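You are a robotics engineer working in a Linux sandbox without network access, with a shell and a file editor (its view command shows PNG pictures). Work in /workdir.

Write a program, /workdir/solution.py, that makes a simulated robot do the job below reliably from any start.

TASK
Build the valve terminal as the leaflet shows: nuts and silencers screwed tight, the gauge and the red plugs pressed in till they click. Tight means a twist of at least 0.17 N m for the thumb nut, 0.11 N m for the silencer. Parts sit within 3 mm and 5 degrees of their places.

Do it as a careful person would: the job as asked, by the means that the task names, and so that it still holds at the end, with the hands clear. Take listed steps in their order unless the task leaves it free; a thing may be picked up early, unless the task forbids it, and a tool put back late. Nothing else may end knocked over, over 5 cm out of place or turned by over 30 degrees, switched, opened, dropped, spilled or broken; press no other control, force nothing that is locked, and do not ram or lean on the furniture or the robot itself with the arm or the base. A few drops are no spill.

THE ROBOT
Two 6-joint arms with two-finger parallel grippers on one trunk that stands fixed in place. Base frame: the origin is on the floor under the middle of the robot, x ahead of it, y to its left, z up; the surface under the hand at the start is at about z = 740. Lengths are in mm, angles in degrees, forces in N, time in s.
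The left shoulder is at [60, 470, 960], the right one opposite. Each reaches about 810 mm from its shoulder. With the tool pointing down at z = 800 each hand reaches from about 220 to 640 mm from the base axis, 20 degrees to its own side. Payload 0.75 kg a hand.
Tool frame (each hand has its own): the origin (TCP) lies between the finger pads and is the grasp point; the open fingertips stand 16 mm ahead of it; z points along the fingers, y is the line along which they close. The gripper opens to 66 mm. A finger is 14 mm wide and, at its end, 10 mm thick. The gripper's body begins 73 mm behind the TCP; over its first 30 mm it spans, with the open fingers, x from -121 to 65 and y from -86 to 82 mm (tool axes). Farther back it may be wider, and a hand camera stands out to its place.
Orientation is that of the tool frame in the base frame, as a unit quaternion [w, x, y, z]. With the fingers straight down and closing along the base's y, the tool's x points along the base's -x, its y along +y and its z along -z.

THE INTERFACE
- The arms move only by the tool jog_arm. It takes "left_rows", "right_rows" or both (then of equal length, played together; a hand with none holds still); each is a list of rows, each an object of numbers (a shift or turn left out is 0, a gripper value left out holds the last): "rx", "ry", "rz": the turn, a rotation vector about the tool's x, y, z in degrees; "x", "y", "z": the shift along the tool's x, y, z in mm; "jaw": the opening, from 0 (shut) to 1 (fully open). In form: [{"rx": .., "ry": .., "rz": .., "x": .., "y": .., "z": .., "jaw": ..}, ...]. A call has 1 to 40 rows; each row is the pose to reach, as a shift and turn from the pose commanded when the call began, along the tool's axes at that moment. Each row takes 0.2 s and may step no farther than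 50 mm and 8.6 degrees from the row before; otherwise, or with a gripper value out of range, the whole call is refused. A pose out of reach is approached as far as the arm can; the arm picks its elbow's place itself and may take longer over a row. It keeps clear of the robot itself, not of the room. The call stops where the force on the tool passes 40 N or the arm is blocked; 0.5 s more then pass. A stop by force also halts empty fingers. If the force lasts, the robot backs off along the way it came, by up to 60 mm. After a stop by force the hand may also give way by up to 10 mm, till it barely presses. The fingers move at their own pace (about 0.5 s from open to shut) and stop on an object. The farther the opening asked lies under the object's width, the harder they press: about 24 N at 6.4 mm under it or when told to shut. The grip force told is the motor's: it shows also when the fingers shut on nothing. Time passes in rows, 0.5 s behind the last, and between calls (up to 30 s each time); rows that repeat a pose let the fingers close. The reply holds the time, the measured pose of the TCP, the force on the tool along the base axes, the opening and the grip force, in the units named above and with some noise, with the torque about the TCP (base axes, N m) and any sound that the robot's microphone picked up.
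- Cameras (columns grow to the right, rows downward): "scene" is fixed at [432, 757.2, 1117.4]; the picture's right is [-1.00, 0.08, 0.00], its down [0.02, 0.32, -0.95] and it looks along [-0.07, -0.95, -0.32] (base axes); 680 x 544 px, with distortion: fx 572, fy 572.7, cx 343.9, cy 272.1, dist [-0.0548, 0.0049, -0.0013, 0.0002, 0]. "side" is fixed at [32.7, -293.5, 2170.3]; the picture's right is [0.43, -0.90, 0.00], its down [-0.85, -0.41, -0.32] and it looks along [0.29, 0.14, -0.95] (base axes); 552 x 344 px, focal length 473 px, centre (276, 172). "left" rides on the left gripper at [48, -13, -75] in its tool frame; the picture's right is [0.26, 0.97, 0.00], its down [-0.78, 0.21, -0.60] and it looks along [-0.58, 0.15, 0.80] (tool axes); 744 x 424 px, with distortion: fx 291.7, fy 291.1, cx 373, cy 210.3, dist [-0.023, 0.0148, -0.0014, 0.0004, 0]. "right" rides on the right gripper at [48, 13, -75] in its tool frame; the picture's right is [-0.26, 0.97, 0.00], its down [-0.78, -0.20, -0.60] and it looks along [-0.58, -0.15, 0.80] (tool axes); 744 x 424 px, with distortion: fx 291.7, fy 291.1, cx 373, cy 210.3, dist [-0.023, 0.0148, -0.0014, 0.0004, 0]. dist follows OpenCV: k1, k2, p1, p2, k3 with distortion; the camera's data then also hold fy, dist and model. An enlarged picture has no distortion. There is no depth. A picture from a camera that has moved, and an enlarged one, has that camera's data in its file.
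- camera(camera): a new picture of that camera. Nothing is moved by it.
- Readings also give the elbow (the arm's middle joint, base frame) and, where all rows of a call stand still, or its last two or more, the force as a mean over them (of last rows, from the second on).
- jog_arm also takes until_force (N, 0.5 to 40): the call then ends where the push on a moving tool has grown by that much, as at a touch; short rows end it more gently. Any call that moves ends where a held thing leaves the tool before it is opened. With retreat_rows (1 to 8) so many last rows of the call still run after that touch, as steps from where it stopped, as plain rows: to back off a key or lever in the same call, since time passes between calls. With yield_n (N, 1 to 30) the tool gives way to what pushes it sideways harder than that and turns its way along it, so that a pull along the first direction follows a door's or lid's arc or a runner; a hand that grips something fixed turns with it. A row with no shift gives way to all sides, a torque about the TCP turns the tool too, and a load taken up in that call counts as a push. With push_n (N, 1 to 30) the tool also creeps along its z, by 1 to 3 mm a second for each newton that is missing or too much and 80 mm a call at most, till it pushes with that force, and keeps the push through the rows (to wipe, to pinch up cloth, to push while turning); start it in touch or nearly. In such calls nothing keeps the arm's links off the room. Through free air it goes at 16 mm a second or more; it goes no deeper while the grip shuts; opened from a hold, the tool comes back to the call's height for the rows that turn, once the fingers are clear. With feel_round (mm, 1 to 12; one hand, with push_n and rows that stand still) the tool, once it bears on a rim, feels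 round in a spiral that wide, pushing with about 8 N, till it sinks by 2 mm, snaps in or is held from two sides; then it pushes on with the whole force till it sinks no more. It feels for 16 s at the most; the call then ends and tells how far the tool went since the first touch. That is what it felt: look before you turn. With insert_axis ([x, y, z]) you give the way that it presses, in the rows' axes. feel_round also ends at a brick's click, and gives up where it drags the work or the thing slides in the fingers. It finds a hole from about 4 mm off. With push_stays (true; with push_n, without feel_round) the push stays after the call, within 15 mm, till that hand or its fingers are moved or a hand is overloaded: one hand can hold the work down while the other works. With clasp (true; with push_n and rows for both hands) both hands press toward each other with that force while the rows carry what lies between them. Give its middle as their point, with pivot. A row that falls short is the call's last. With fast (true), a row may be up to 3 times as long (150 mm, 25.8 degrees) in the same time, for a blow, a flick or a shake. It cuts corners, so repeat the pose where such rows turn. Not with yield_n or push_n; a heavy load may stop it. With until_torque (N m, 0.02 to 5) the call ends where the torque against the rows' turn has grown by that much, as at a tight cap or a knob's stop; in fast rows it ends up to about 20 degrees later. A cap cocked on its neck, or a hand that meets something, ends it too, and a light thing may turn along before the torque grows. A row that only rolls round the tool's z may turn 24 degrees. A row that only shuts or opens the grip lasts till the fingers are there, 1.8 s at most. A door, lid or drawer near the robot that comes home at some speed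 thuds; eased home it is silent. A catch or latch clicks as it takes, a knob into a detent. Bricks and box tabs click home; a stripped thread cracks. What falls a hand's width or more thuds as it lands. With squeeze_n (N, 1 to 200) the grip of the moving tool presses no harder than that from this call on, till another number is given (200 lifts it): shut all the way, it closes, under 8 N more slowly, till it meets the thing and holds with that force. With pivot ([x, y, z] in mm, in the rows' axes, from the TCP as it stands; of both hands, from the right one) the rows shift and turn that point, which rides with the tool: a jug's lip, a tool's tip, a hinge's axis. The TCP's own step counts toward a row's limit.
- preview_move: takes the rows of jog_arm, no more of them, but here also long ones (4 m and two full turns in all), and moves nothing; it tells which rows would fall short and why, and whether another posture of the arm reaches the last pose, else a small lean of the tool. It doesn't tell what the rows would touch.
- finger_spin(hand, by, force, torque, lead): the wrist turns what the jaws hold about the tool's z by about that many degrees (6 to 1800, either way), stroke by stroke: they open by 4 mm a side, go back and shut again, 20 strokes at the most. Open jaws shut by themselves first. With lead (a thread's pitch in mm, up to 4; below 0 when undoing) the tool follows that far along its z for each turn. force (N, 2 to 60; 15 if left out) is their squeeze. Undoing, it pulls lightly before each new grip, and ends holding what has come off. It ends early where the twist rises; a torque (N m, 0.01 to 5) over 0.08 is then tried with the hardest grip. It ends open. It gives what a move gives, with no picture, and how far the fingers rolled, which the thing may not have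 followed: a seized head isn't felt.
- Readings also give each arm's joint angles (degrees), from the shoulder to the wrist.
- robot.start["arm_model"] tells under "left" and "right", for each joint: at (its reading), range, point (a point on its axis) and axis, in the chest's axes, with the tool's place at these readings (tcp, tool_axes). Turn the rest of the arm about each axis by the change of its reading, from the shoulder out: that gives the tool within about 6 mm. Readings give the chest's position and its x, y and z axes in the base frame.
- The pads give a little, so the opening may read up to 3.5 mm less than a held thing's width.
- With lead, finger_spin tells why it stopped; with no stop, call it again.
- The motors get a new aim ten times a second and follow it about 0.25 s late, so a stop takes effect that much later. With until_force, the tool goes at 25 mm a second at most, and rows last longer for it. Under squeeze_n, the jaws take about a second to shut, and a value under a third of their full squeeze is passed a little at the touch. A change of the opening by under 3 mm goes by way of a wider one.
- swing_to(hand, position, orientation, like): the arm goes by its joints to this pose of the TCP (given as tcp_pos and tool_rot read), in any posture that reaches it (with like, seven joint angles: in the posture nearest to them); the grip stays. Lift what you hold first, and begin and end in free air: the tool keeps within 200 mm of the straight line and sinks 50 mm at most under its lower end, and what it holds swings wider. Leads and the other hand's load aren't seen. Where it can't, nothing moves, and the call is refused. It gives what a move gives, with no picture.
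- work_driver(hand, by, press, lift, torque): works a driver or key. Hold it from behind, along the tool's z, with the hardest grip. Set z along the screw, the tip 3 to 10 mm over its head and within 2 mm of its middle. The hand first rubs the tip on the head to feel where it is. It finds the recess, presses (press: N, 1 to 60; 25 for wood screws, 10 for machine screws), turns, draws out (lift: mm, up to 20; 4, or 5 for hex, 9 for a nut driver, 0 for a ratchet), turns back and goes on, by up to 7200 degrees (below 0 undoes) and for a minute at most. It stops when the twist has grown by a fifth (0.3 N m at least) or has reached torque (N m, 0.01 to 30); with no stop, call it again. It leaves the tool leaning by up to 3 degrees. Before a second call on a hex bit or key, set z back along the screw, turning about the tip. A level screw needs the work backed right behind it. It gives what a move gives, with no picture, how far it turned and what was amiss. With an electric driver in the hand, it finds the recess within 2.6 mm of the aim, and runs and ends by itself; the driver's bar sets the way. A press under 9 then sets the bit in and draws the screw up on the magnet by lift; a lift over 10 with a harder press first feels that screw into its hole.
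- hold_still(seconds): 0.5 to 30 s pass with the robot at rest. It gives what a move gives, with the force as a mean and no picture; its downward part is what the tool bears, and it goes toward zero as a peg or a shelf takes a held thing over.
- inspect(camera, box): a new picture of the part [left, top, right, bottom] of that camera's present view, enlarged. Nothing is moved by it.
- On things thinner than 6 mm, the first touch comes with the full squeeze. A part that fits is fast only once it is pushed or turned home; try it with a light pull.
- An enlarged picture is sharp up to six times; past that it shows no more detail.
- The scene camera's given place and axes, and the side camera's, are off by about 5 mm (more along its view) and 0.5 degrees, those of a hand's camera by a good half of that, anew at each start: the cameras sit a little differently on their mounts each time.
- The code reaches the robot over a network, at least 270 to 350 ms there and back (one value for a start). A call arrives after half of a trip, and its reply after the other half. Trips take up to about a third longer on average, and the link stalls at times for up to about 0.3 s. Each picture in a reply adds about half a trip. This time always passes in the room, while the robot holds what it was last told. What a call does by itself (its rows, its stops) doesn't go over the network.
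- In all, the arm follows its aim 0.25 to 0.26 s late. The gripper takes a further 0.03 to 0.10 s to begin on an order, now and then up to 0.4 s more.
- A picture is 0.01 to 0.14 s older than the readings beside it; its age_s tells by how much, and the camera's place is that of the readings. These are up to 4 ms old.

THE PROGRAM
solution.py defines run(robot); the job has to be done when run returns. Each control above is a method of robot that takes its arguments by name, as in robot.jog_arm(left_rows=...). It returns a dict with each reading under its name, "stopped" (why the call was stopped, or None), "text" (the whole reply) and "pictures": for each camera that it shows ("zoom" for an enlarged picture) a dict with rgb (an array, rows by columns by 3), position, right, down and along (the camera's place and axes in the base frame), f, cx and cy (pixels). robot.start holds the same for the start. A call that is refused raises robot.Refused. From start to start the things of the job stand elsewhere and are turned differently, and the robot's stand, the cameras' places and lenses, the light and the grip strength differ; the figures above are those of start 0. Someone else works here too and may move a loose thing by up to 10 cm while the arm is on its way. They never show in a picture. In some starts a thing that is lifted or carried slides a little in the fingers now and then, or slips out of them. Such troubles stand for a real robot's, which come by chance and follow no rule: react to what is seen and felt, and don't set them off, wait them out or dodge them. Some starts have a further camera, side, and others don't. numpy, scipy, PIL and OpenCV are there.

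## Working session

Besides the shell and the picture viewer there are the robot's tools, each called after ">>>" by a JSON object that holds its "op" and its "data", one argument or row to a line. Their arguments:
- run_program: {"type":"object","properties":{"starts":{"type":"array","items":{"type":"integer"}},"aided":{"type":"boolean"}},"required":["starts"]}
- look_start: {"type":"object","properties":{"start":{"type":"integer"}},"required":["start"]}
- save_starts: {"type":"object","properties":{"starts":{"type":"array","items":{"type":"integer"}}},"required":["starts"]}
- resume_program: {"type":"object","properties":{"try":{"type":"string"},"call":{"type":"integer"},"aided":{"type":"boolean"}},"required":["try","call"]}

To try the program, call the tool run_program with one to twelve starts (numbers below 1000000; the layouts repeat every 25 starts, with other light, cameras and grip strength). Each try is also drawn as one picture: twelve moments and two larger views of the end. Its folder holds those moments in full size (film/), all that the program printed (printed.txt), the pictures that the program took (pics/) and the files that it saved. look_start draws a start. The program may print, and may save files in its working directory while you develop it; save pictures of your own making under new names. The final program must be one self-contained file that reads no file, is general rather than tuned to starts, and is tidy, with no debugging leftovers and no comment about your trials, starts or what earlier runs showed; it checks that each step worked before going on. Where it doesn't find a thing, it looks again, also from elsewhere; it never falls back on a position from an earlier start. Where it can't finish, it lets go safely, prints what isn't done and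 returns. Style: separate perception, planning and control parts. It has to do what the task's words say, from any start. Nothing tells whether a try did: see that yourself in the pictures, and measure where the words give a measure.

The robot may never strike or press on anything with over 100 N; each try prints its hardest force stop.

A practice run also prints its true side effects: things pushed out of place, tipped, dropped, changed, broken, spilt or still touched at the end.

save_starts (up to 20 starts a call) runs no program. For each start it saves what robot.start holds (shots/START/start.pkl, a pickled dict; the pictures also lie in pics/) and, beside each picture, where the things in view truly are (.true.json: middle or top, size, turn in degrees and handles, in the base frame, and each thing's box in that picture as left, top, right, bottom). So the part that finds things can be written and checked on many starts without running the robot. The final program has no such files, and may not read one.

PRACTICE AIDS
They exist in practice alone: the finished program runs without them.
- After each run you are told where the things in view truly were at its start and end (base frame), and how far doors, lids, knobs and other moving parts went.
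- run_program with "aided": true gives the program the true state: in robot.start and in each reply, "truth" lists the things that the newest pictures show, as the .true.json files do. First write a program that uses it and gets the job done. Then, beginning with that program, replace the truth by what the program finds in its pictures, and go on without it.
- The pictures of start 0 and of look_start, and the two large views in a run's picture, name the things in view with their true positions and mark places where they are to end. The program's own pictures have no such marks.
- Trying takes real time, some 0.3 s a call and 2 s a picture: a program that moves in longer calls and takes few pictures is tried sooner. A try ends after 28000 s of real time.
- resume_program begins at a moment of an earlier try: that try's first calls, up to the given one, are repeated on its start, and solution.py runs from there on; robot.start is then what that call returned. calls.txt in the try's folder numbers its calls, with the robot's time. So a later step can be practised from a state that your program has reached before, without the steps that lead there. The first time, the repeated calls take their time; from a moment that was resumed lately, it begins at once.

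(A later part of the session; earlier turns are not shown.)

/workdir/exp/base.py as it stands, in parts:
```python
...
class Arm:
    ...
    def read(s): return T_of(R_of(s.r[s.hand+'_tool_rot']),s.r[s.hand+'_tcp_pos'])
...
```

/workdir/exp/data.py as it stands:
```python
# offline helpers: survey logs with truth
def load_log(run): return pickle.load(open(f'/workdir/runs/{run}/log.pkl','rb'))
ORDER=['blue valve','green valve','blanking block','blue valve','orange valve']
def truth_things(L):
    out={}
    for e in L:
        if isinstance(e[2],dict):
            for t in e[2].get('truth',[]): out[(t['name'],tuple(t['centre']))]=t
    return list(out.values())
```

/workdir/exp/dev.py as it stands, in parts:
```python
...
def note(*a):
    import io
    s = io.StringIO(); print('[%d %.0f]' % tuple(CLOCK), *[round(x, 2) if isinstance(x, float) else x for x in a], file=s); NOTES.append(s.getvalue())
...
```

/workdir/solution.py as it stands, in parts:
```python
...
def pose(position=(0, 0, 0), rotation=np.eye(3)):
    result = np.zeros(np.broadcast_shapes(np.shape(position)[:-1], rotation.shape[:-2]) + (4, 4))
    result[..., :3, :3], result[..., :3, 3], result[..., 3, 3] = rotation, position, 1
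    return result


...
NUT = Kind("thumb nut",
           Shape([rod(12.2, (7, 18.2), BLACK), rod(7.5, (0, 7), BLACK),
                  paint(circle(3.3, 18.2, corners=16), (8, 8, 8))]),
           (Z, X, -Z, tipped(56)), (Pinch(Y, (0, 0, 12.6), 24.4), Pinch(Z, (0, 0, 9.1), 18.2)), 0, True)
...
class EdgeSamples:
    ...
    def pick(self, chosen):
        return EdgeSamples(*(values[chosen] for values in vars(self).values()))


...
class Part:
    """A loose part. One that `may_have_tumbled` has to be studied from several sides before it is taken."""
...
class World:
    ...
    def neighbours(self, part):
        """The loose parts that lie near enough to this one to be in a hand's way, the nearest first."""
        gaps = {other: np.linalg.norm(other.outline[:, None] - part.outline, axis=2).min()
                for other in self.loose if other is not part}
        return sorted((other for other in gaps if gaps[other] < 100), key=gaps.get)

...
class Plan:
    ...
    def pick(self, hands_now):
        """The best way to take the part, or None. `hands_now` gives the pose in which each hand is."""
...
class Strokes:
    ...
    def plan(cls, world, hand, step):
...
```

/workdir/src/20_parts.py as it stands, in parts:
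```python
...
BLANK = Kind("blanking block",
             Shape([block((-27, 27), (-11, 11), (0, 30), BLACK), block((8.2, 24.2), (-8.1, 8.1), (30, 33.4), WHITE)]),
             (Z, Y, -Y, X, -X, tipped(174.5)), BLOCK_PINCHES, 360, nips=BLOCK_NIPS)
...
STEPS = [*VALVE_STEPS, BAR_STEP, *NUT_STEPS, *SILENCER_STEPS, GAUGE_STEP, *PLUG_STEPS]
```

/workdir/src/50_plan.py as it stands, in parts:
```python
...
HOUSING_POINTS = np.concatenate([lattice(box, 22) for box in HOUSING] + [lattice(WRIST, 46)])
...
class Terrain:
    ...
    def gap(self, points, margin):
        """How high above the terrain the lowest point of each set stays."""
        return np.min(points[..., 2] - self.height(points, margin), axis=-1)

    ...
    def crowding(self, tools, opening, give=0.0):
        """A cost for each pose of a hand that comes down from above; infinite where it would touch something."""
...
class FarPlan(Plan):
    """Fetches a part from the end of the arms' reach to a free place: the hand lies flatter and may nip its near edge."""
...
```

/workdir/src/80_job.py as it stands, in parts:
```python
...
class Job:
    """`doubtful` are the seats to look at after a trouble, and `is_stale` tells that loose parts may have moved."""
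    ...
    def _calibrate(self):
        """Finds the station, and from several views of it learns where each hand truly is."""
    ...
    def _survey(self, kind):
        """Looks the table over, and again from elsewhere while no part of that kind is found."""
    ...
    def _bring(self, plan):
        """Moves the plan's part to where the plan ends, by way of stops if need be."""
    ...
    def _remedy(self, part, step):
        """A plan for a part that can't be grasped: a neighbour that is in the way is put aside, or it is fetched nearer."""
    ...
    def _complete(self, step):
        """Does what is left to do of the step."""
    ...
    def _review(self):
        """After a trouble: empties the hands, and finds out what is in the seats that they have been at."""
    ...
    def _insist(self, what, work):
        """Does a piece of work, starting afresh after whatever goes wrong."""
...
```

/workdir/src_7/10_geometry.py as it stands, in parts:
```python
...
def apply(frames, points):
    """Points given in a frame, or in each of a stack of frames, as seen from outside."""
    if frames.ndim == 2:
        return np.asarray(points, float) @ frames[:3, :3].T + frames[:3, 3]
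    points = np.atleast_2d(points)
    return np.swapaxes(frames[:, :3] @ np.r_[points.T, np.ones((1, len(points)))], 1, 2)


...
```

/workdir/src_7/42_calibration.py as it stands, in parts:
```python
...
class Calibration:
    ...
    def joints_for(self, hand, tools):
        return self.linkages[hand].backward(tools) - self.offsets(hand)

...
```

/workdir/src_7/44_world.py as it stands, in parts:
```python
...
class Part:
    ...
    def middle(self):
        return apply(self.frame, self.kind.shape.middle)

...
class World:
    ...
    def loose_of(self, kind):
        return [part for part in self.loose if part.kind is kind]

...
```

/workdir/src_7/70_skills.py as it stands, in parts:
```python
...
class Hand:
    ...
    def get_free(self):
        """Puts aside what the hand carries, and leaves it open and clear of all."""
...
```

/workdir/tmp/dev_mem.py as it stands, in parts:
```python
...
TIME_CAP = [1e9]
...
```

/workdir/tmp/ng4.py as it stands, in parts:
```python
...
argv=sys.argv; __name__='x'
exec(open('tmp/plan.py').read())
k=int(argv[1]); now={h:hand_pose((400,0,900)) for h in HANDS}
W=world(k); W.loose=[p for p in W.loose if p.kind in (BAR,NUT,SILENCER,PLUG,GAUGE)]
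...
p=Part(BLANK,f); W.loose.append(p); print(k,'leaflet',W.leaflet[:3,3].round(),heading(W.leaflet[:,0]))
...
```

View /workdir/tmp/ends037.png

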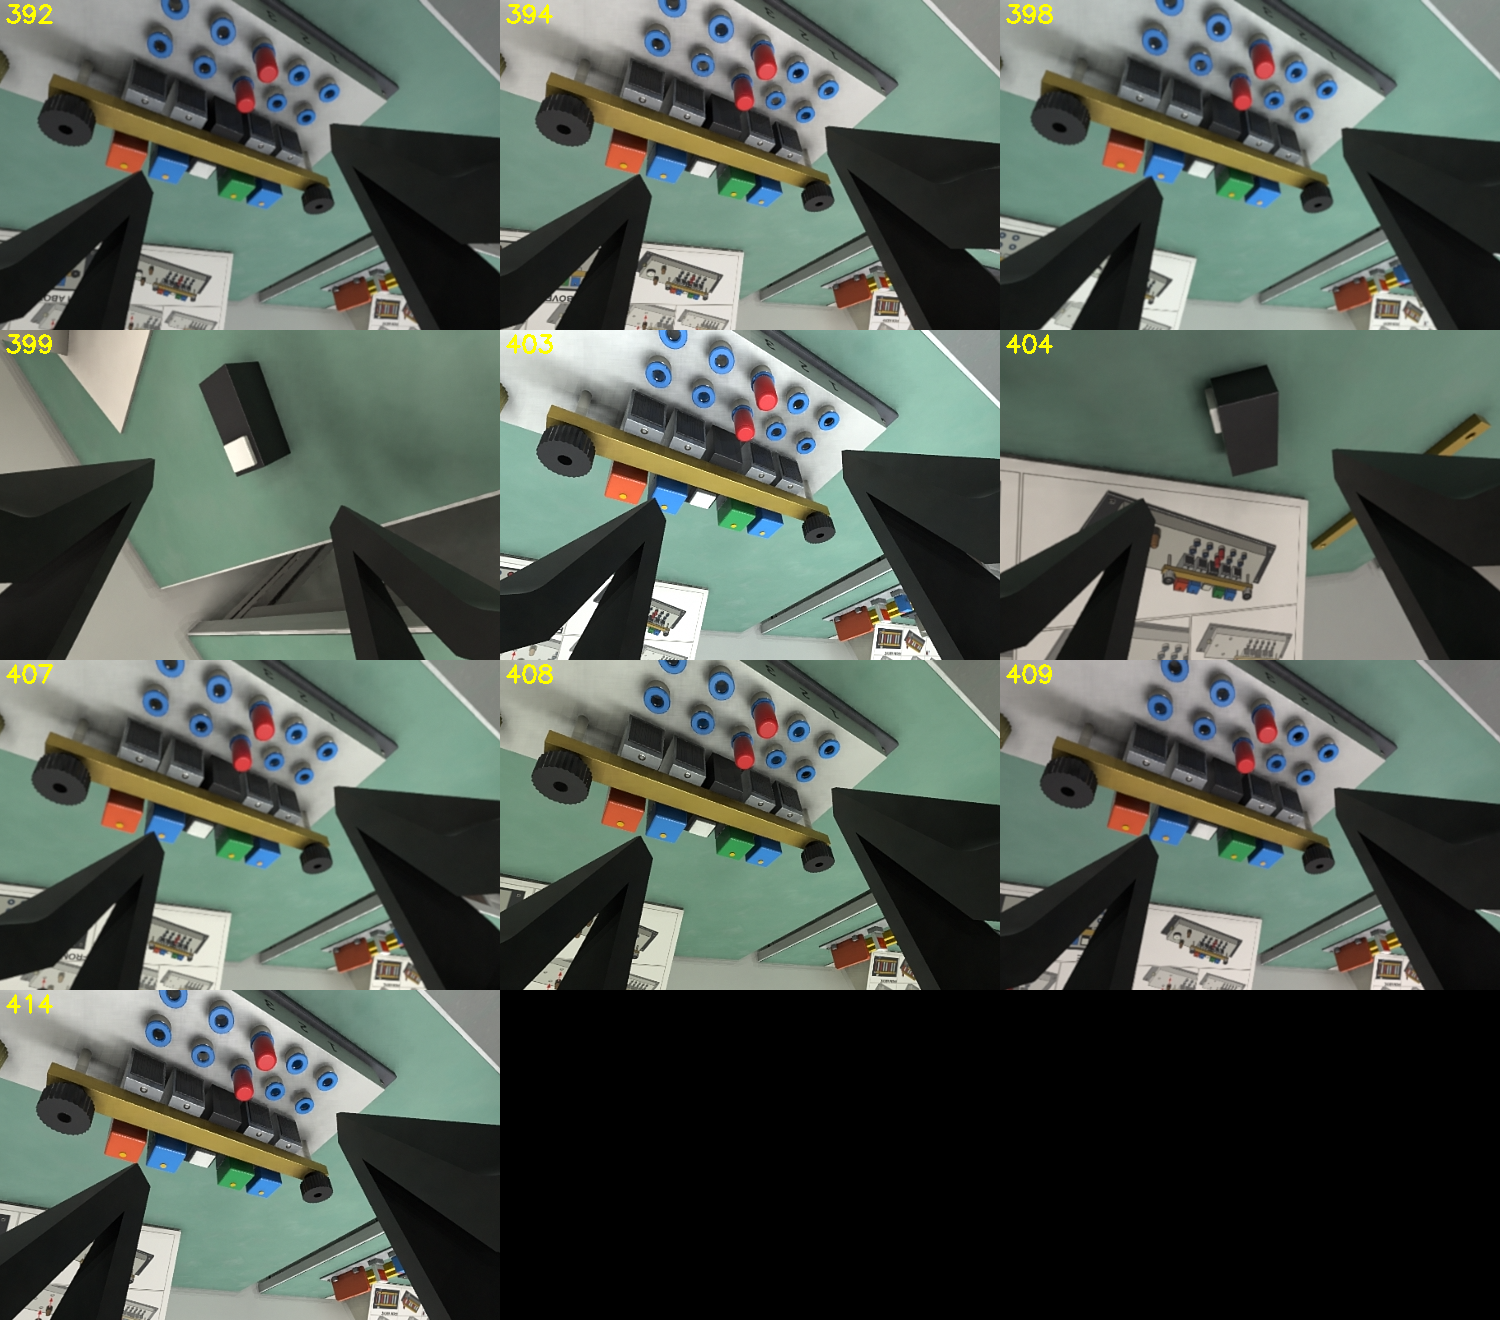

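```bash
cd /workdir && cat > tmp/ng7.py <<'E'
import sys,resource
argv=sys.argv
exec(open('tmp/ng4.py').read().split("t=time.time(); P=Plan")[0])
F=FarPlan(W,p)
tools=p.frame@F.grasps
J=W.calibration.joints_for('left',tools); sl=np.degrees(np.arccos(-tools[:,2,2]))
ok=(J[:,2]>26)&(abs(J[:,5])<160)
cr=np.array([F.terrain.crowding(tools[i:i+1],min(66,F.widths[i]+16))[0] if ok[i] and J[i,1]<71 else np.inf for i in range(len(tools))])
hg=F.terrain.gap(apply(tools,HOUSING_POINTS),6.0)
for s in np.unique(sl.round()):
    m=np.nonzero(ok&(sl.round()==s)&(J[:,1]<71))[0]
    for i in m[np.argsort(J[m,1])][:2]:
        print(s,int(F.widths[i]),J[i].round(1).tolist(),'crowd',cr[i].round(1),'housing',hg[i].round(),'onward',F.onward[0,i].round(1),'cost',F.grasp_costs[i].round(1))
E
timeout 60 ./py tmp/ng7.py 24; grep -n -A32 "def loose_part" src/46_eye.py; grep -n -A25 "def held_part" src/46_eye.py; grep -h "calibration" -A4 runs/035_start34[29]/notes.txt runs/036_start374/notes.txt | head -20
```

```text
24 leaflet [876. -56. 740.] 8.0
47.0 54 [31.2, 70.9, 36.9, -32.7, 31.1, -135.7] crowd 5.0 housing 4.0 onward 8.9 cost 5.2
48.0 54 [31.2, 70.9, 36.9, -32.7, 31.1, 44.3] crowd 0.0 housing 36.0 onward 4.0 cost 5.2
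50.0 54 [31.5, 69.7, 40.9, -39.7, 27.3, -128.7] crowd inf housing -3.0 onward inf cost 5.2
50.0 54 [31.5, 69.7, 40.9, -39.7, 27.3, 51.3] crowd 0.0 housing 31.0 onward 4.2 cost 5.2
52.0 54 [31.7, 68.8, 44.2, -48.1, 24.3, 59.8] crowd 0.0 housing 26.0 onward 4.3 cost 5.2
52.0 54 [31.7, 68.8, 44.2, -48.1, 24.3, -120.2] crowd inf housing -10.0 onward inf cost 5.2
55.0 54 [31.9, 68.3, 46.9, -58.1, 22.0, 69.8] crowd 0.0 housing 21.0 onward 4.5 cost 5.2
55.0 54 [31.9, 68.3, 46.9, -58.1, 22.0, -110.2] crowd inf housing -16.0 onward inf cost 5.2
57.0 54 [32.1, 68.0, 49.1, -69.4, 20.7, 81.1] crowd 0.0 housing 17.0 onward 4.6 cost 5.2
57.0 54 [32.1, 68.0, 49.1, -69.4, 20.7, -98.9] crowd inf housing -23.0 onward inf cost 5.2
60.0 54 [32.3, 68.0, 51.0, -81.3, 20.3, 92.9] crowd 0.0 housing 12.0 onward 4.8 cost 5.2
60.0 54 [32.3, 68.0, 51.0, -81.3, 20.3, -87.1] crowd inf housing -30.0 onward inf cost 5.2
62.0 54 [32.5, 68.1, 52.5, -92.7, 20.7, -75.7] crowd inf housing -36.0 onward inf cost 5.2
62.0 54 [32.4, 68.5, 51.8, -91.9, 20.7, -76.6] crowd inf housing -37.0 onward inf cost 4.4
63.0 54 [32.5, 68.1, 52.5, -92.7, 20.7, 104.3] crowd 0.0 housing 7.0 onward 5.0 cost 5.2
63.0 54 [32.4, 68.5, 51.8, -91.9, 20.7, 103.4] crowd 0.0 housing 6.0 onward 4.6 cost 4.4
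65.0 54 [32.7, 68.5, 53.7, -102.9, 21.9, -65.6] crowd inf housing -42.0 onward inf cost 5.2
65.0 54 [32.7, 68.5, 53.7, -102.9, 21.9, 114.4] crowd inf housing 2.0 onward inf cost 5.2
68.0 54 [32.8, 68.9, 54.6, -111.6, 23.7, -57.1] crowd inf housing -49.0 onward inf cost 5.2
68.0 54 [32.8, 68.9, 54.6, -111.6, 23.7, 122.9] crowd inf housing -2.0 onward inf cost 5.2
139:    def loose_part(self, part):
140-        """Where a loose part lies, from near by, and whether that is convincing; None when it is not there."""
141-        shot = self.shoot(part.body)
142-        frame, merit = shot.find_part(part.kind, part.frame, ((5, 5, 1.5, 0.4, 0.4, 5), (6, 6, 2.5, 4, 4, 8)),
143-                                      self.world.bodies(without=part), 10, enough=self.CONVINCING)
144-        note_truth("loose", part.kind, frame, self)
145-        return frame, merit > self.CONVINCING
146-
147-    def shoot_load(self, load):
148-        self.shoot(load, margin=18)
149-
150-    def station_past(self, load):
151-        """The station's pose in a new shot of the held part, or else the pose that is known."""
152-        in_tool = inverse(self.arm.tool) @ load.frame
153-        self.shoot_load(load)
154-        station = self.station([Body(load.shape, self.arm.tool @ in_tool)])
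155-        return self.world.station if station is None else station
156-
157-    def held_part(self, kind, guess):
158-        """Where the last shot shows the part in the hand; None when it doesn't."""
159-        tool = self.arm.tool
160-        doubts = ((1.5, 0.7, 0.7 if kind.is_round else 1.5, 0.7, 2, 2), (5, 1.5, 5, 2, 10, 6))
161-        frame, _ = self.shot.find_part(kind, guess, doubts, self.world.bodies(), 3, tool[:3, :3])
162-        if frame is not None and kind in (NUT, PLUG):
163-            # The fingers hide its sides, so the picture gives its direction but not its distance.
164-            middle, expected = (apply(place, kind.shape.middle) for place in (frame, guess))
165-            ray = middle - self.shot.camera[:3, 3]
166-            frame = moved(frame, ray * ((expected - middle) @ tool[:3, 2]) / (ray @ tool[:3, 2]))
167-        note_truth("held", kind, frame, self)
168-        return frame
169-
170-    def seated_part(self, step):
171-        """The pose of the step's part in the frame of its seat; None when it isn't near where it should be."""
157:    def held_part(self, kind, guess):
158-        """Where the last shot shows the part in the hand; None when it doesn't."""
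159-        tool = self.arm.tool
160-        doubts = ((1.5, 0.7, 0.7 if kind.is_round else 1.5, 0.7, 2, 2), (5, 1.5, 5, 2, 10, 6))
161-        frame, _ = self.shot.find_part(kind, guess, doubts, self.world.bodies(), 3, tool[:3, :3])
162-        if frame is not None and kind in (NUT, PLUG):
163-            # The fingers hide its sides, so the picture gives its direction but not its distance.
164-            middle, expected = (apply(place, kind.shape.middle) for place in (frame, guess))
165-            ray = middle - self.shot.camera[:3, 3]
166-            frame = moved(frame, ray * ((expected - middle) @ tool[:3, 2]) / (ray @ tool[:3, 2]))
167-        note_truth("held", kind, frame, self)
168-        return frame
169-
170-    def seated_part(self, step):
171-        """The pose of the step's part in the frame of its seat; None when it isn't near where it should be."""
172-        place = raised(step.seat, self.world.seated[step])
173-        shot = self.shoot(Body(step.kind.shape, self.world.station @ place))
174-        station = self.station()
175-        station = self.world.station if station is None else station
176-        frame, _ = shot.find_part(step.kind, station @ place, ((0.4, 0.4, 2, 1.5, 1.5, 1.5), (4, 4, 6, 8, 8, 8)),
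177-                                  self.world.bodies(without=step), 3)
178-        note_truth("seat", step.kind, frame, self)
179-        return None if frame is None else inverse(station @ step.seat) @ frame
[23 70] calibration [[ 0.43  0.28 -0.57  0.56 -1.69 -1.6 ]
 [ 2.43  3.57 -0.06  0.18 -0.14 -0.13]
 [-1.07 -0.48  0.88  0.76 -0.01 -4.17]
 [ 0.22 -1.26 -3.67  0.07 -0.03 -0.05]
 [26.24 17.61 -0.45  0.   -0.   -0.26]]
--
[23 68] calibration [[ -0.75  -0.34   0.29   2.02   0.47  -0.45]
 [  0.8    2.27  -3.01   0.01   0.22   0.15]
 [  0.78   0.41  -0.46  -1.51   0.06   2.28]
 [  2.04   0.09   0.19   0.16   0.13   0.08]
 [ 23.8  -77.19  -0.04  -0.    -0.     0.45]]
--
[23 65] calibration [[ -0.85  -0.28   0.17   2.03   0.55  -0.39]
 [ -1.24   1.58  -1.38  -0.08  -0.09  -0.05]
 [  0.78   0.23  -0.32  -1.53   0.02   2.51]
 [  0.07  -0.01   2.94   0.15   0.25   0.2 ]
 [ 23.88 -77.23   0.22  -0.    -0.     0.45]]
```

```bash
cd /workdir && cat > exp/far.py <<'E'

TIME_CAP[0] = 400
_far = FarPlan._grasps
def forced(self):
    tools, widths, costs = _far(self)
    slant = np.degrees(np.arccos(-(self.part.frame[2, :3] @ tools[:, :3, 2].T)))
    return tools, widths, costs + 20 * (costs < 3.8) + 10 * (slant < 51)
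def job(robot):
    J = Job(robot); W = J.world
    J._calibrate(); J._survey(BLANK)
    blank = W.loose_of(BLANK)[0]
    if np.linalg.norm(blank.middle[:2] - (700, 160)) < 50:
        step = next(s for s in STEPS if s.kind is BLANK)
        J._insist(step, lambda: J._complete(step))
        return
    FarPlan._grasps = forced
    reach = lambda p: min(np.linalg.norm((p.middle - l.shoulder)[:2]) for l in W.calibration.linkages.values())
    troubled = False
    for _ in range(2):
        try:
            if troubled: J._review(); J._survey(BLANK)
            part = max((p for p in W.loose if p.kind.nips), key=reach)
            note('ROUND', part.kind.name, part.middle, reach(part))
            J._bring(FarPlan(W, part)); troubled = False
            note('BROUGHT', part.middle)
        except Trouble as t:
            note('TROUBLE', t); troubled = True
    for hand in J.hands.values(): hand.get_free()
E
./mk exp/far.py
```

```text
(no output)
```

>>> {"op": "run_program", "data": {
  "starts": [399,414,407,404],
  "aided": true
}}

```text
start 399: the program ran to its end; ended at 401 s after 214 calls; force stops 0; side effects: vt valve3 is still touched; picture: runs/038_start399/film.png
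truly, at the start (base frame, mm): solenoid valve middle [599.0, -69.0, 763.0], turned -126.0 degrees; solenoid valve middle [334.0, 140.0, 763.0], turned -9.0 degrees; blanking block middle [684.0, 173.0, 757.0], turned -43.0 degrees; solenoid valve middle [405.0, 165.0, 763.0], turned 42.0 degrees; solenoid valve middle [569.0, 79.0, 763.0], turned 25.0 degrees; clamp bar middle [482.0, 22.0, 745.0], turned -78.0 degrees; thumb nut middle [642.0, -347.0, 749.0], turned 179.0 degrees; silencer middle [330.0, -433.0, 762.0], turned 91.0 degrees; blanking plug middle [698.0, -416.0, 754.0], turned -95.0 degrees; thumb nut middle [508.0, -121.0, 749.0], turned -95.0 degrees; silencer middle [607.0, -470.0, 762.0], turned -158.0 degrees; blanking plug middle [533.0, -164.0, 754.0], turned 80.0 degrees; pressure gauge middle [524.0, -294.0, 757.0], turned -7.0 degrees
truly, at the end (base frame, mm): solenoid valve middle [599.0, -69.0, 763.0], turned -126.0 degrees; solenoid valve middle [334.0, 140.0, 763.0], turned -9.0 degrees; blanking block middle [423.0, -139.0, 801.0], turned -91.0 degrees; solenoid valve middle [405.0, 165.0, 763.0], turned 42.0 degrees; solenoid valve middle [569.0, 79.0, 763.0], turned 25.0 degrees; clamp bar middle [482.0, 22.0, 745.0], turned -78.0 degrees; thumb nut middle [642.0, -347.0, 749.0], turned 179.0 degrees; silencer middle [330.0, -433.0, 762.0], turned 91.0 degrees; blanking plug middle [698.0, -416.0, 754.0], turned -95.0 degrees; thumb nut middle [508.0, -121.0, 749.0], turned -95.0 degrees; silencer middle [607.0, -470.0, 762.0], turned -158.0 degrees; blanking plug middle [533.0, -164.0, 754.0], turned 80.0 degrees; pressure gauge middle [524.0, -294.0, 757.0], turned -7.0 degrees; light sensor middle [604.0, 402.0, 770.0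], turned -90.0 degrees; leaflet middle [820.0, -156.0, 873.0], turned -77.0 degrees; reflector middle [659.0, 402.0, 773.0], turned -90.0 degrees
time cap

start 414: the program ran to its end; ended at 300 s after 140 calls; force stops 0; side effects: none; picture: runs/038_start414/film.png
truly, at the start (base frame, mm): solenoid valve middle [450.0, 174.0, 763.0], turned -87.0 degrees; solenoid valve middle [737.0, 171.0, 763.0], turned 58.0 degrees; blanking block middle [468.0, 240.0, 757.0], turned 133.0 degrees; solenoid valve middle [376.0, 221.0, 763.0], turned -20.0 degrees; solenoid valve middle [622.0, 26.0, 763.0], turned 113.0 degrees; clamp bar middle [553.0, -52.0, 745.0], turned 94.0 degrees; thumb nut middle [577.0, 199.0, 749.0], turned -22.0 degrees; silencer middle [512.0, -274.0, 762.0], turned -114.0 degrees; blanking plug middle [366.0, -478.0, 754.0], turned 180.0 degrees; thumb nut middle [330.0, -331.0, 749.0], turned 107.0 degrees; silencer middle [344.0, -418.0, 762.0], turned 165.0 degrees; blanking plug middle [387.0, -515.0, 754.0], turned 165.0 degrees; pressure gauge middle [599.0, -272.0, 757.0], turned 35.0 degrees; leaflet middle [783.0, -169.0, 873.0], turned -88.0 degrees
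truly, at the end (base frame, mm): solenoid valve middle [450.0, 174.0, 763.0], turned -87.0 degrees; solenoid valve middle [622.0, 248.0, 763.0], turned 120.0 degrees; blanking block middle [468.0, 240.0, 757.0], turned 133.0 degrees; solenoid valve middle [376.0, 221.0, 763.0], turned -20.0 degrees; solenoid valve middle [484.0, -562.0, 763.0], turned -28.0 degrees; clamp bar middle [553.0, -52.0, 745.0], turned 94.0 degrees; thumb nut middle [577.0, 199.0, 749.0], turned -22.0 degrees; silencer middle [512.0, -274.0, 762.0], turned -114.0 degrees; blanking plug middle [366.0, -478.0, 754.0], turned 180.0 degrees; thumb nut middle [330.0, -331.0, 749.0], turned 107.0 degrees; silencer middle [344.0, -418.0, 762.0], turned 165.0 degrees; blanking plug middle [387.0, -515.0, 754.0], turned 165.0 degrees; pressure gauge middle [599.0, -272.0, 757.0], turned 35.0 degrees; light sensor middle [604.0, 502.0, 770.0], turned -90.0 degrees; reflector middle [659.0, 502.0, 773.0], turned -90.0 degrees

start 407: the program ran to its end; ended at 224 s after 109 calls; force stops 0; side effects: none; picture: runs/038_start407/film.png
truly, at the start (base frame, mm): solenoid valve middle [676.0, 257.0, 763.0], turned -120.0 degrees; solenoid valve middle [348.0, 157.0, 763.0], turned 170.0 degrees; blanking block middle [458.0, 190.0, 757.0], turned 45.0 degrees; solenoid valve middle [448.0, 264.0, 763.0], turned -25.0 degrees; solenoid valve middle [397.0, 180.0, 763.0], turned 179.0 degrees; clamp bar middle [584.0, 91.0, 745.0], turned -47.0 degrees; thumb nut middle [317.0, 37.0, 749.0], turned -149.0 degrees; silencer middle [507.0, -80.0, 762.0], turned 109.0 degrees; blanking plug middle [387.0, -522.0, 754.0], turned 85.0 degrees; thumb nut middle [573.0,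 -110.0, 749.0], turned -166.0 degrees; silencer middle [400.0, -296.0, 762.0], turned -171.0 degrees; blanking plug middle [316.0, -268.0, 754.0], turned -150.0 degrees; pressure gauge middle [562.0, -205.0, 757.0], turned 75.0 degrees
truly, at the end (base frame, mm): solenoid valve middle [517.0, 252.0, 763.0], turned 150.0 degrees; solenoid valve middle [348.0, 157.0, 763.0], turned 170.0 degrees; blanking block middle [458.0, 190.0, 757.0], turned 45.0 degrees; solenoid valve middle [448.0, 264.0, 763.0], turned -25.0 degrees; solenoid valve middle [397.0, 180.0, 763.0], turned 179.0 degrees; clamp bar middle [584.0, 91.0, 745.0], turned -47.0 degrees; thumb nut middle [317.0, 37.0, 749.0], turned -149.0 degrees; silencer middle [507.0, -80.0, 762.0], turned 109.0 degrees; blanking plug middle [387.0, -522.0, 754.0], turned 85.0 degrees; thumb nut middle [573.0, -110.0, 749.0], turned -166.0 degrees; silencer middle [400.0, -296.0, 762.0], turned -171.0 degrees; blanking plug middle [316.0, -268.0, 754.0], turned -150.0 degrees; pressure gauge middle [562.0, -205.0, 757.0], turned 75.0 degrees; light sensor middle [604.0, 502.0, 770.0], turned -90.0 degrees; reflector middle [659.0, 502.0, 773.0], turned -90.0 degrees; end stop middle [747.0, 502.0, 776.0], turned -90.0 degrees

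start 404: the program ran to its end; ended at 260 s after 128 calls; force stops 0; side effects: none; picture: runs/038_start404/film.png
truly, at the start (base frame, mm): solenoid valve middle [543.0, 119.0, 763.0], turned -178.0 degrees; solenoid valve middle [481.0, -185.0, 763.0], turned -10.0 degrees; blanking block middle [551.0, -45.0, 757.0], turned 136.0 degrees; solenoid valve middle [397.0, 154.0, 763.0], turned -167.0 degrees; solenoid valve middle [311.0, 137.0, 763.0], turned -66.0 degrees; clamp bar middle [699.0, 171.0, 745.0], turned 172.0 degrees; thumb nut middle [489.0, 128.0, 749.0], turned -101.0 degrees; silencer middle [457.0, -293.0, 762.0], turned -43.0 degrees; blanking plug middle [532.0, -354.0, 754.0], turned 6.0 degrees; thumb nut middle [551.0, -207.0, 749.0], turned 135.0 degrees; silencer middle [573.0, -315.0, 762.0], turned -49.0 degrees; blanking plug middle [563.0, -277.0, 754.0], turned -148.0 degrees; pressure gauge middle [272.0, -395.0, 757.0], turned 120.0 degrees; leaflet middle [760.0, -136.0, 873.0], turned -100.0 degrees
truly, at the end (base frame, mm): solenoid valve middle [420.0, 238.0, 763.0], turned 120.0 degrees; solenoid valve middle [481.0, -185.0, 763.0], turned -10.0 degrees; blanking block middle [484.0, -498.0, 757.0], turned -152.0 degrees; solenoid valve middle [397.0, 154.0, 763.0], turned -167.0 degrees; solenoid valve middle [311.0, 137.0, 763.0], turned -66.0 degrees; clamp bar middle [699.0, 171.0, 745.0], turned 172.0 degrees; thumb nut middle [489.0, 128.0, 749.0], turned -101.0 degrees; silencer middle [457.0, -293.0, 762.0], turned -43.0 degrees; blanking plug middle [532.0, -354.0, 754.0], turned 6.0 degrees; thumb nut middle [551.0, -207.0, 749.0], turned 135.0 degrees; silencer middle [573.0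, -315.0, 762.0], turned -49.0 degrees; blanking plug middle [563.0, -277.0, 754.0], turned -148.0 degrees; pressure gauge middle [272.0, -395.0, 757.0], turned 120.0 degrees; light sensor middle [554.0, 502.0, 770.0], turned -90.0 degrees; reflector middle [609.0, 502.0, 773.0], turned -90.0 degrees; end stop middle [697.0, 502.0, 776.0], turned -90.0 degrees
```

```bash
cd /workdir && cp final_v2.py solution.py; for d in runs/038_*; do echo "== $d"; grep -E "ROUND|BROUGHT|TROUBLE|DONE|pick|gripped|lowered|held|set down|Traceback|Error|CPU|truth study|TEXT" $d/notes.txt | cut -c1-210 | head -34; done
```

```text
== runs/038_start399
[46 124] pick left 6.7 [ -0.     4.02  27.24 105.7  105.7  -35.88] 54 66.0 [681.4  175.28 768.38] [ 0.45 -0.41 -0.79]
[55 136] lowered [ 0.96 -0.42  0.31  0.42  0.01  0.2 ]
[56 138] gripped 52.9 54 [ 0.97 -0.34 -0.36  0.36 -0.29 -0.03]
[60 142] truth held left blanking block [ 0.07 -0.24  1.18] yaw 0.91 tilt 0.45 0 [684.0, 173.0, 816.0] -44.0
[60 142] held [ 0.18  0.4   1.37  0.4  -0.54  0.15]
[65 149] truth held left blanking block [ 0.71 -1.34  1.27] yaw 0.91 tilt 0.84 0 [413.0, 63.0, 814.0] -121.0
[65 149] held [-0.35  0.06  0.35  0.08  0.82  0.  ]
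[71 159] set down 1.59
[95 210] truth study left blanking block [-0.12 -1.16 -2.98] yaw -179.53 tilt 178.84 0 [416.0, 115.0, 757.0] -121.0
[98 222] pick left 14.54 [ 0.  0.  9.  0.  0. 90.] 54 66.0 [415.75 113.11 761.73] [-0.01  0.01 -1.  ]
[108 234] lowered [ 0.33 -0.82  0.71  0.15 -0.31 -0.85]
[109 236] gripped 53.6 54 [ 0.54 -0.69  0.72  0.19 -0.3  -0.84]
[113 241] truth held left blanking block [ 0.61 -1.8  -3.13] yaw -179.95 tilt 179.88 0 [417.0, 116.0, 821.0] -120.0
[113 241] held [ 0.28  0.49 -0.04  0.72 -0.22 -0.69]
[116 245] truth held left blanking block [ 0.06 -1.52 -3.23] yaw 179.94 tilt 174.67 5 [354.0, 63.0, 821.0] -60.0
[116 245] held [ 0.   -0.01  0.02  0.16  0.09  0.05]
[122 254] set down 0.72
[132 277] pick right 10.42 [  7.85   0.    14.15   0.   -45.     0.  ] 22 38.0 [347.37  58.7  753.91] [ 0.55  0.31 -0.78]
[147 297] lowered [ 0.69 -1.24 -1.59 -0.96  1.53 -1.08]
[148 298] gripped 21.4 22 [-1.01  1.41 -1.24 -0.73 -1.81 -0.79]
[152 303] truth held right blanking block [ 2.3  -0.54 -4.37] yaw 179.21 tilt 179.41 1 [352.0, 66.0, 820.0] -59.0
[152 303] held [ 2.61  0.59 -1.34 -0.78  4.08 -0.28]
[156 311] truth held right blanking block [ 0.89  0.25 -3.45] yaw 179.63 tilt 174.42 5 [520.0, -372.0, 821.0] 180.0
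[156 311] held [-0.37 -0.06  0.43 -0.04  0.03 -0.09]
[163 322] set down -0.85
[185 361] truth study right blanking block [ 0.13 -0.18 -0.78] yaw 0.23 tilt 0.53 0 [521.0, -375.0, 757.0] -179.0
[188 367] pick right 0.27 [  -0.     -0.     28.6  -127.28  127.28    0.  ] 54 66.0 [ 521.61 -375.22  767.68] [-0.01  0.   -1.  ]
[197 379] lowered [-0.57  0.54  0.19 -0.27  0.51  0.38]
[198 381] gripped 53.2 54 [-0.56 -0.56  0.19 -0.26 -0.52  0.38]
[202 385] truth held right blanking block [ 1.05 -0.71 -0.43] yaw 0.45 tilt 0.4 0 [520.0, -377.0, 817.0] -179.0
[202 385] held [ 0.26  0.71  0.36 -0.13 -0.17  0.46]
[205 390] truth held right blanking block [ 0.59  0.49 -0.81] yaw 0.29 tilt 0.48 0 [423.0, -138.0, 826.0] -90.0
[205 390] held [ 0.03 -0.25 -0.08 -0.22 -0.12 -0.03]
[214 400] CPU 31.56
== runs/038_start404
[42 110] ROUND blanking block [549.68 -43.58 756.57] 649.33
[46 127] pick right 11.7 [ -15.76   -0.     28.02 -161.44    0.     79.61] 22 66.0 [560.26 -28.04 766.88] [ 0.44  0.66 -0.61]
[51 137] lowered [ 0.18  0.7   5.98  0.42  0.06 -0.29]
[54 140] lowered [ 0.95  0.43  6.74  0.39  0.24 -0.11]
[57 143] lowered [-0.26  0.31  5.54  0.12  0.1  -0.01]
[58 144] gripped 21.2 22 [ 4.44 -0.39  3.31  0.08  0.04 -0.12]
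[62 149] truth held right blanking block [ 0.65  2.39 -0.43] yaw 0.84 tilt 1.05 1 [549.0, -47.0, 816.0] 146.0
[62 149] held [-1.33  0.37  2.85  0.38 -0.53 -0.18]
[66 157] truth held right blanking block [ 2.82  1.23 -0.48] yaw 0.23 tilt 0.31 1 [485.0, -500.0, 817.0] -150.0
[66 157] held [ 0.23 -0.11  0.18 -0.17  0.09  0.32]
[73 167] set down -0.65
[77 174] BROUGHT [ 487.2  -495.77  755.92]
[77 174] ROUND blue valve [543.24 120.53 762.55] 596.37
[95 211] truth study left blue valve [-0.18 -0.16 -0.31] yaw 1.85 tilt 0.7 0 [543.0, 119.0, 763.0] -178.0
[99 221] pick left 8.9 [ 15.76   0.    28.02   0.   127.5    0.  ] 22 38.0 [543.23 105.62 768.51] [ 0.04 -0.79 -0.61]
[110 235] lowered [ 0.83 -0.55  1.4   1.78  0.52 -1.32]
[111 236] gripped 21.7 22 [ 1.47 -0.79  0.39 -1.29 -1.81 -0.48]
[115 240] truth held left blue valve [ 0.75  1.81 -0.12] yaw -0.98 tilt 0.3 1 [542.0, 119.0, 821.0] -175.0
[115 240] held [ 0.62 -0.04 -1.45 -0.42 -1.89 -0.19]
[118 245] truth held left blue valve [1.94 1.15 0.65] yaw -0.26 tilt 0.67 1 [422.0, 238.0, 823.0] 121.0
[118 245] held [-0.23  0.14 -0.67  0.51 -0.6   0.35]
[124 254] set down 0.81
[128 260] BROUGHT [421.   238.22 763.36]
[128 260] CPU 27.7
== runs/038_start407
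[42 113] ROUND blue valve [674.44 252.92 762.23] 651.66
[46 130] pick left 11.81 [ 15.76   0.    28.02   0.   127.5    0.  ] 22 66.0 [685.41 239.73 768.34] [ 0.61 -0.52 -0.6 ]
[51 141] lowered [ 0.72 -0.37  8.69 -0.33 -0.04  0.19]
[54 144] lowered [ 0.7  -0.48  9.17 -0.18 -0.09  0.14]
[57 147] lowered [ 0.77 -0.71  9.34 -0.18  0.08  0.24]
[58 149] gripped 22.0 22 [8.08 0.04 4.8  0.08 0.05 0.3 ]
[62 153] truth held left blue valve [-2.1  -6.98 -0.59] yaw -0.78 tilt 0.67 0 [674.0, 258.0, 820.0] -130.0
[62 153] held [-0.83 -0.63 -1.06 -0.56 -0.74  0.29]
[66 160] truth held left blue valve [-2.47 -5.62  0.21] yaw -1.03 tilt 0.7 1 [517.0, 254.0, 823.0] 151.0
[66 160] held [ 0.44  0.17  0.57 -0.22  0.99 -0.12]
[72 170] set down 0.63
[76 177] BROUGHT [513.93 246.42 762.86]
[76 177] ROUND blue valve [513.93 246.42 762.86] 506.0
[80 183] pick left 8.86 [ 15.76   0.    28.02   0.   127.5    0.  ] 22 38.0 [506.6  234.17 767.75] [-0.38 -0.71 -0.6 ]
[91 198] lowered [ 1.1  -0.13  0.9   0.34 -0.07 -1.34]
[92 200] gripped 21.7 22 [ 0.47 -1.04  0.86 -1.13 -0.32 -0.72]
[96 204] truth held left blue valve [-1.29 -3.01 -1.09] yaw 0.48 tilt 0.78 1 [514.0, 254.0, 824.0] 153.0
[96 204] held [-0.19 -0.5   0.42  0.42 -1.35  0.48]
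[99 207] truth held left blue valve [-1.55 -3.73  0.19] yaw 1.29 tilt 1.67 1 [515.0, 252.0, 823.0] 149.0
[99 207] held [ 0.16 -0.19 -0.22  0.05 -1.22  0.31]
[105 218] set down 1.41
[109 224] BROUGHT [514.51 247.45 763.64]
[109 224] CPU 21.59
== runs/038_start414
[42 110] ROUND green valve [735.68 162.16 762.82] 742.5
[46 128] pick left 9.45 [  29.81   -0.     30.76 -161.44    0.     79.61] 22 38.0 [713.27 178.54 769.97] [ 0.66 -0.43 -0.61]
[56 143] lowered [ 0.2  -0.41  0.52  1.2   1.92 -0.08]
[57 144] gripped 21.6 22 [ 0.65  0.24  0.01 -0.09 -2.27 -0.02]
[61 148] truth held left green valve [ 0.84 -7.79 -0.58] yaw -0.83 tilt 0.29 0 [735.0, 173.0, 818.0] 59.0
[61 148] held [-1.15  0.91  1.47  0.66 -1.98  0.48]
[66 159] truth held left green valve [ 3.42 -4.66 -2.89] yaw -0.34 tilt 7.63 1 [624.0, 251.0, 819.0] 120.0
[66 159] held [ 1.89 -0.18 -2.14 -0.19 -7.28 -0.31]
[73 170] set down 0.13
[77 177] BROUGHT [627.65 243.52 762.95]
[77 177] ROUND orange valve [626.07  19.71 762.82] 723.33
[96 224] truth study left orange valve [ 0.28 -5.83 -2.03] yaw 0.05 tilt 0.73 0 [622.0, 26.0, 763.0] 113.0
[101 244] pick right 10.03 [  31.31   -0.     31.91 -161.44    0.     79.61] 22 38.0 [590.51   8.48 772.46] [ 0.73  0.3  -0.62]
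[112 259] lowered [ 0.93  0.87  2.61 -0.77  1.54 -0.16]
[119 266] lowered [ 0.84  1.16  1.15 -0.35  1.34 -0.09]
[120 268] gripped 21.3 22 [ 1.66 -0.75 -0.25  0.05 -1.37 -0.19]
[124 272] truth held right orange valve [-1.68 -6.05 -1.01] yaw -1.2 tilt 0.5 1 [622.0, 26.0, 824.0] 114.0
[124 272] held [-0.95  0.55 -0.43  0.81 -1.63 -0.27]
[129 283] truth held right orange valve [-3.57 -1.59 -1.84] yaw -1.68 tilt 1.86 1 [482.0, -561.0, 823.0] -29.0
[129 283] held [ 0.73  0.1  -0.25 -0.07 -1.74 -0.79]
[136 294] set down -1.11
[140 300] BROUGHT [ 479.27 -564.35  761.71]
[140 300] CPU 26.75
```

```bash
cd /workdir && ./mkfinal && python3 tmp/lint.py solution.py; cp solution.py final_v3.py; diff final_v2.py final_v3.py | grep -c '^[<>]'
cat > tmp/rem.py <<'E'
import sys
argv=sys.argv
exec(open('tmp/ng4.py').read().split("t=time.time(); P=Plan")[0].replace("exec(open('tmp/plan.py').read())","exec(open('tmp/plan.py').read().replace('src/[1-5]*.py','src/[1-8]*.py'))"))
J=Job.__new__(Job); J.world=W; J._best_pick=lambda plan: plan.pick(now)
for extra in (None,(660,110)):
    if extra: W.loose.append(Part(NUT,pose((*extra,740))))
    r=J._remedy(p,step); print(type(r).__name__,r.kind.name,bool(r.pick(now)),len(W.neighbours(p)))
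E
timeout 40 ./py tmp/rem.py 24
```

```text
2799 lines; longest 129
2799 129
76
24 leaflet [876. -56. 740.] 8.0
FarPlan blanking block True 0
FarPlan blanking block True 1
```

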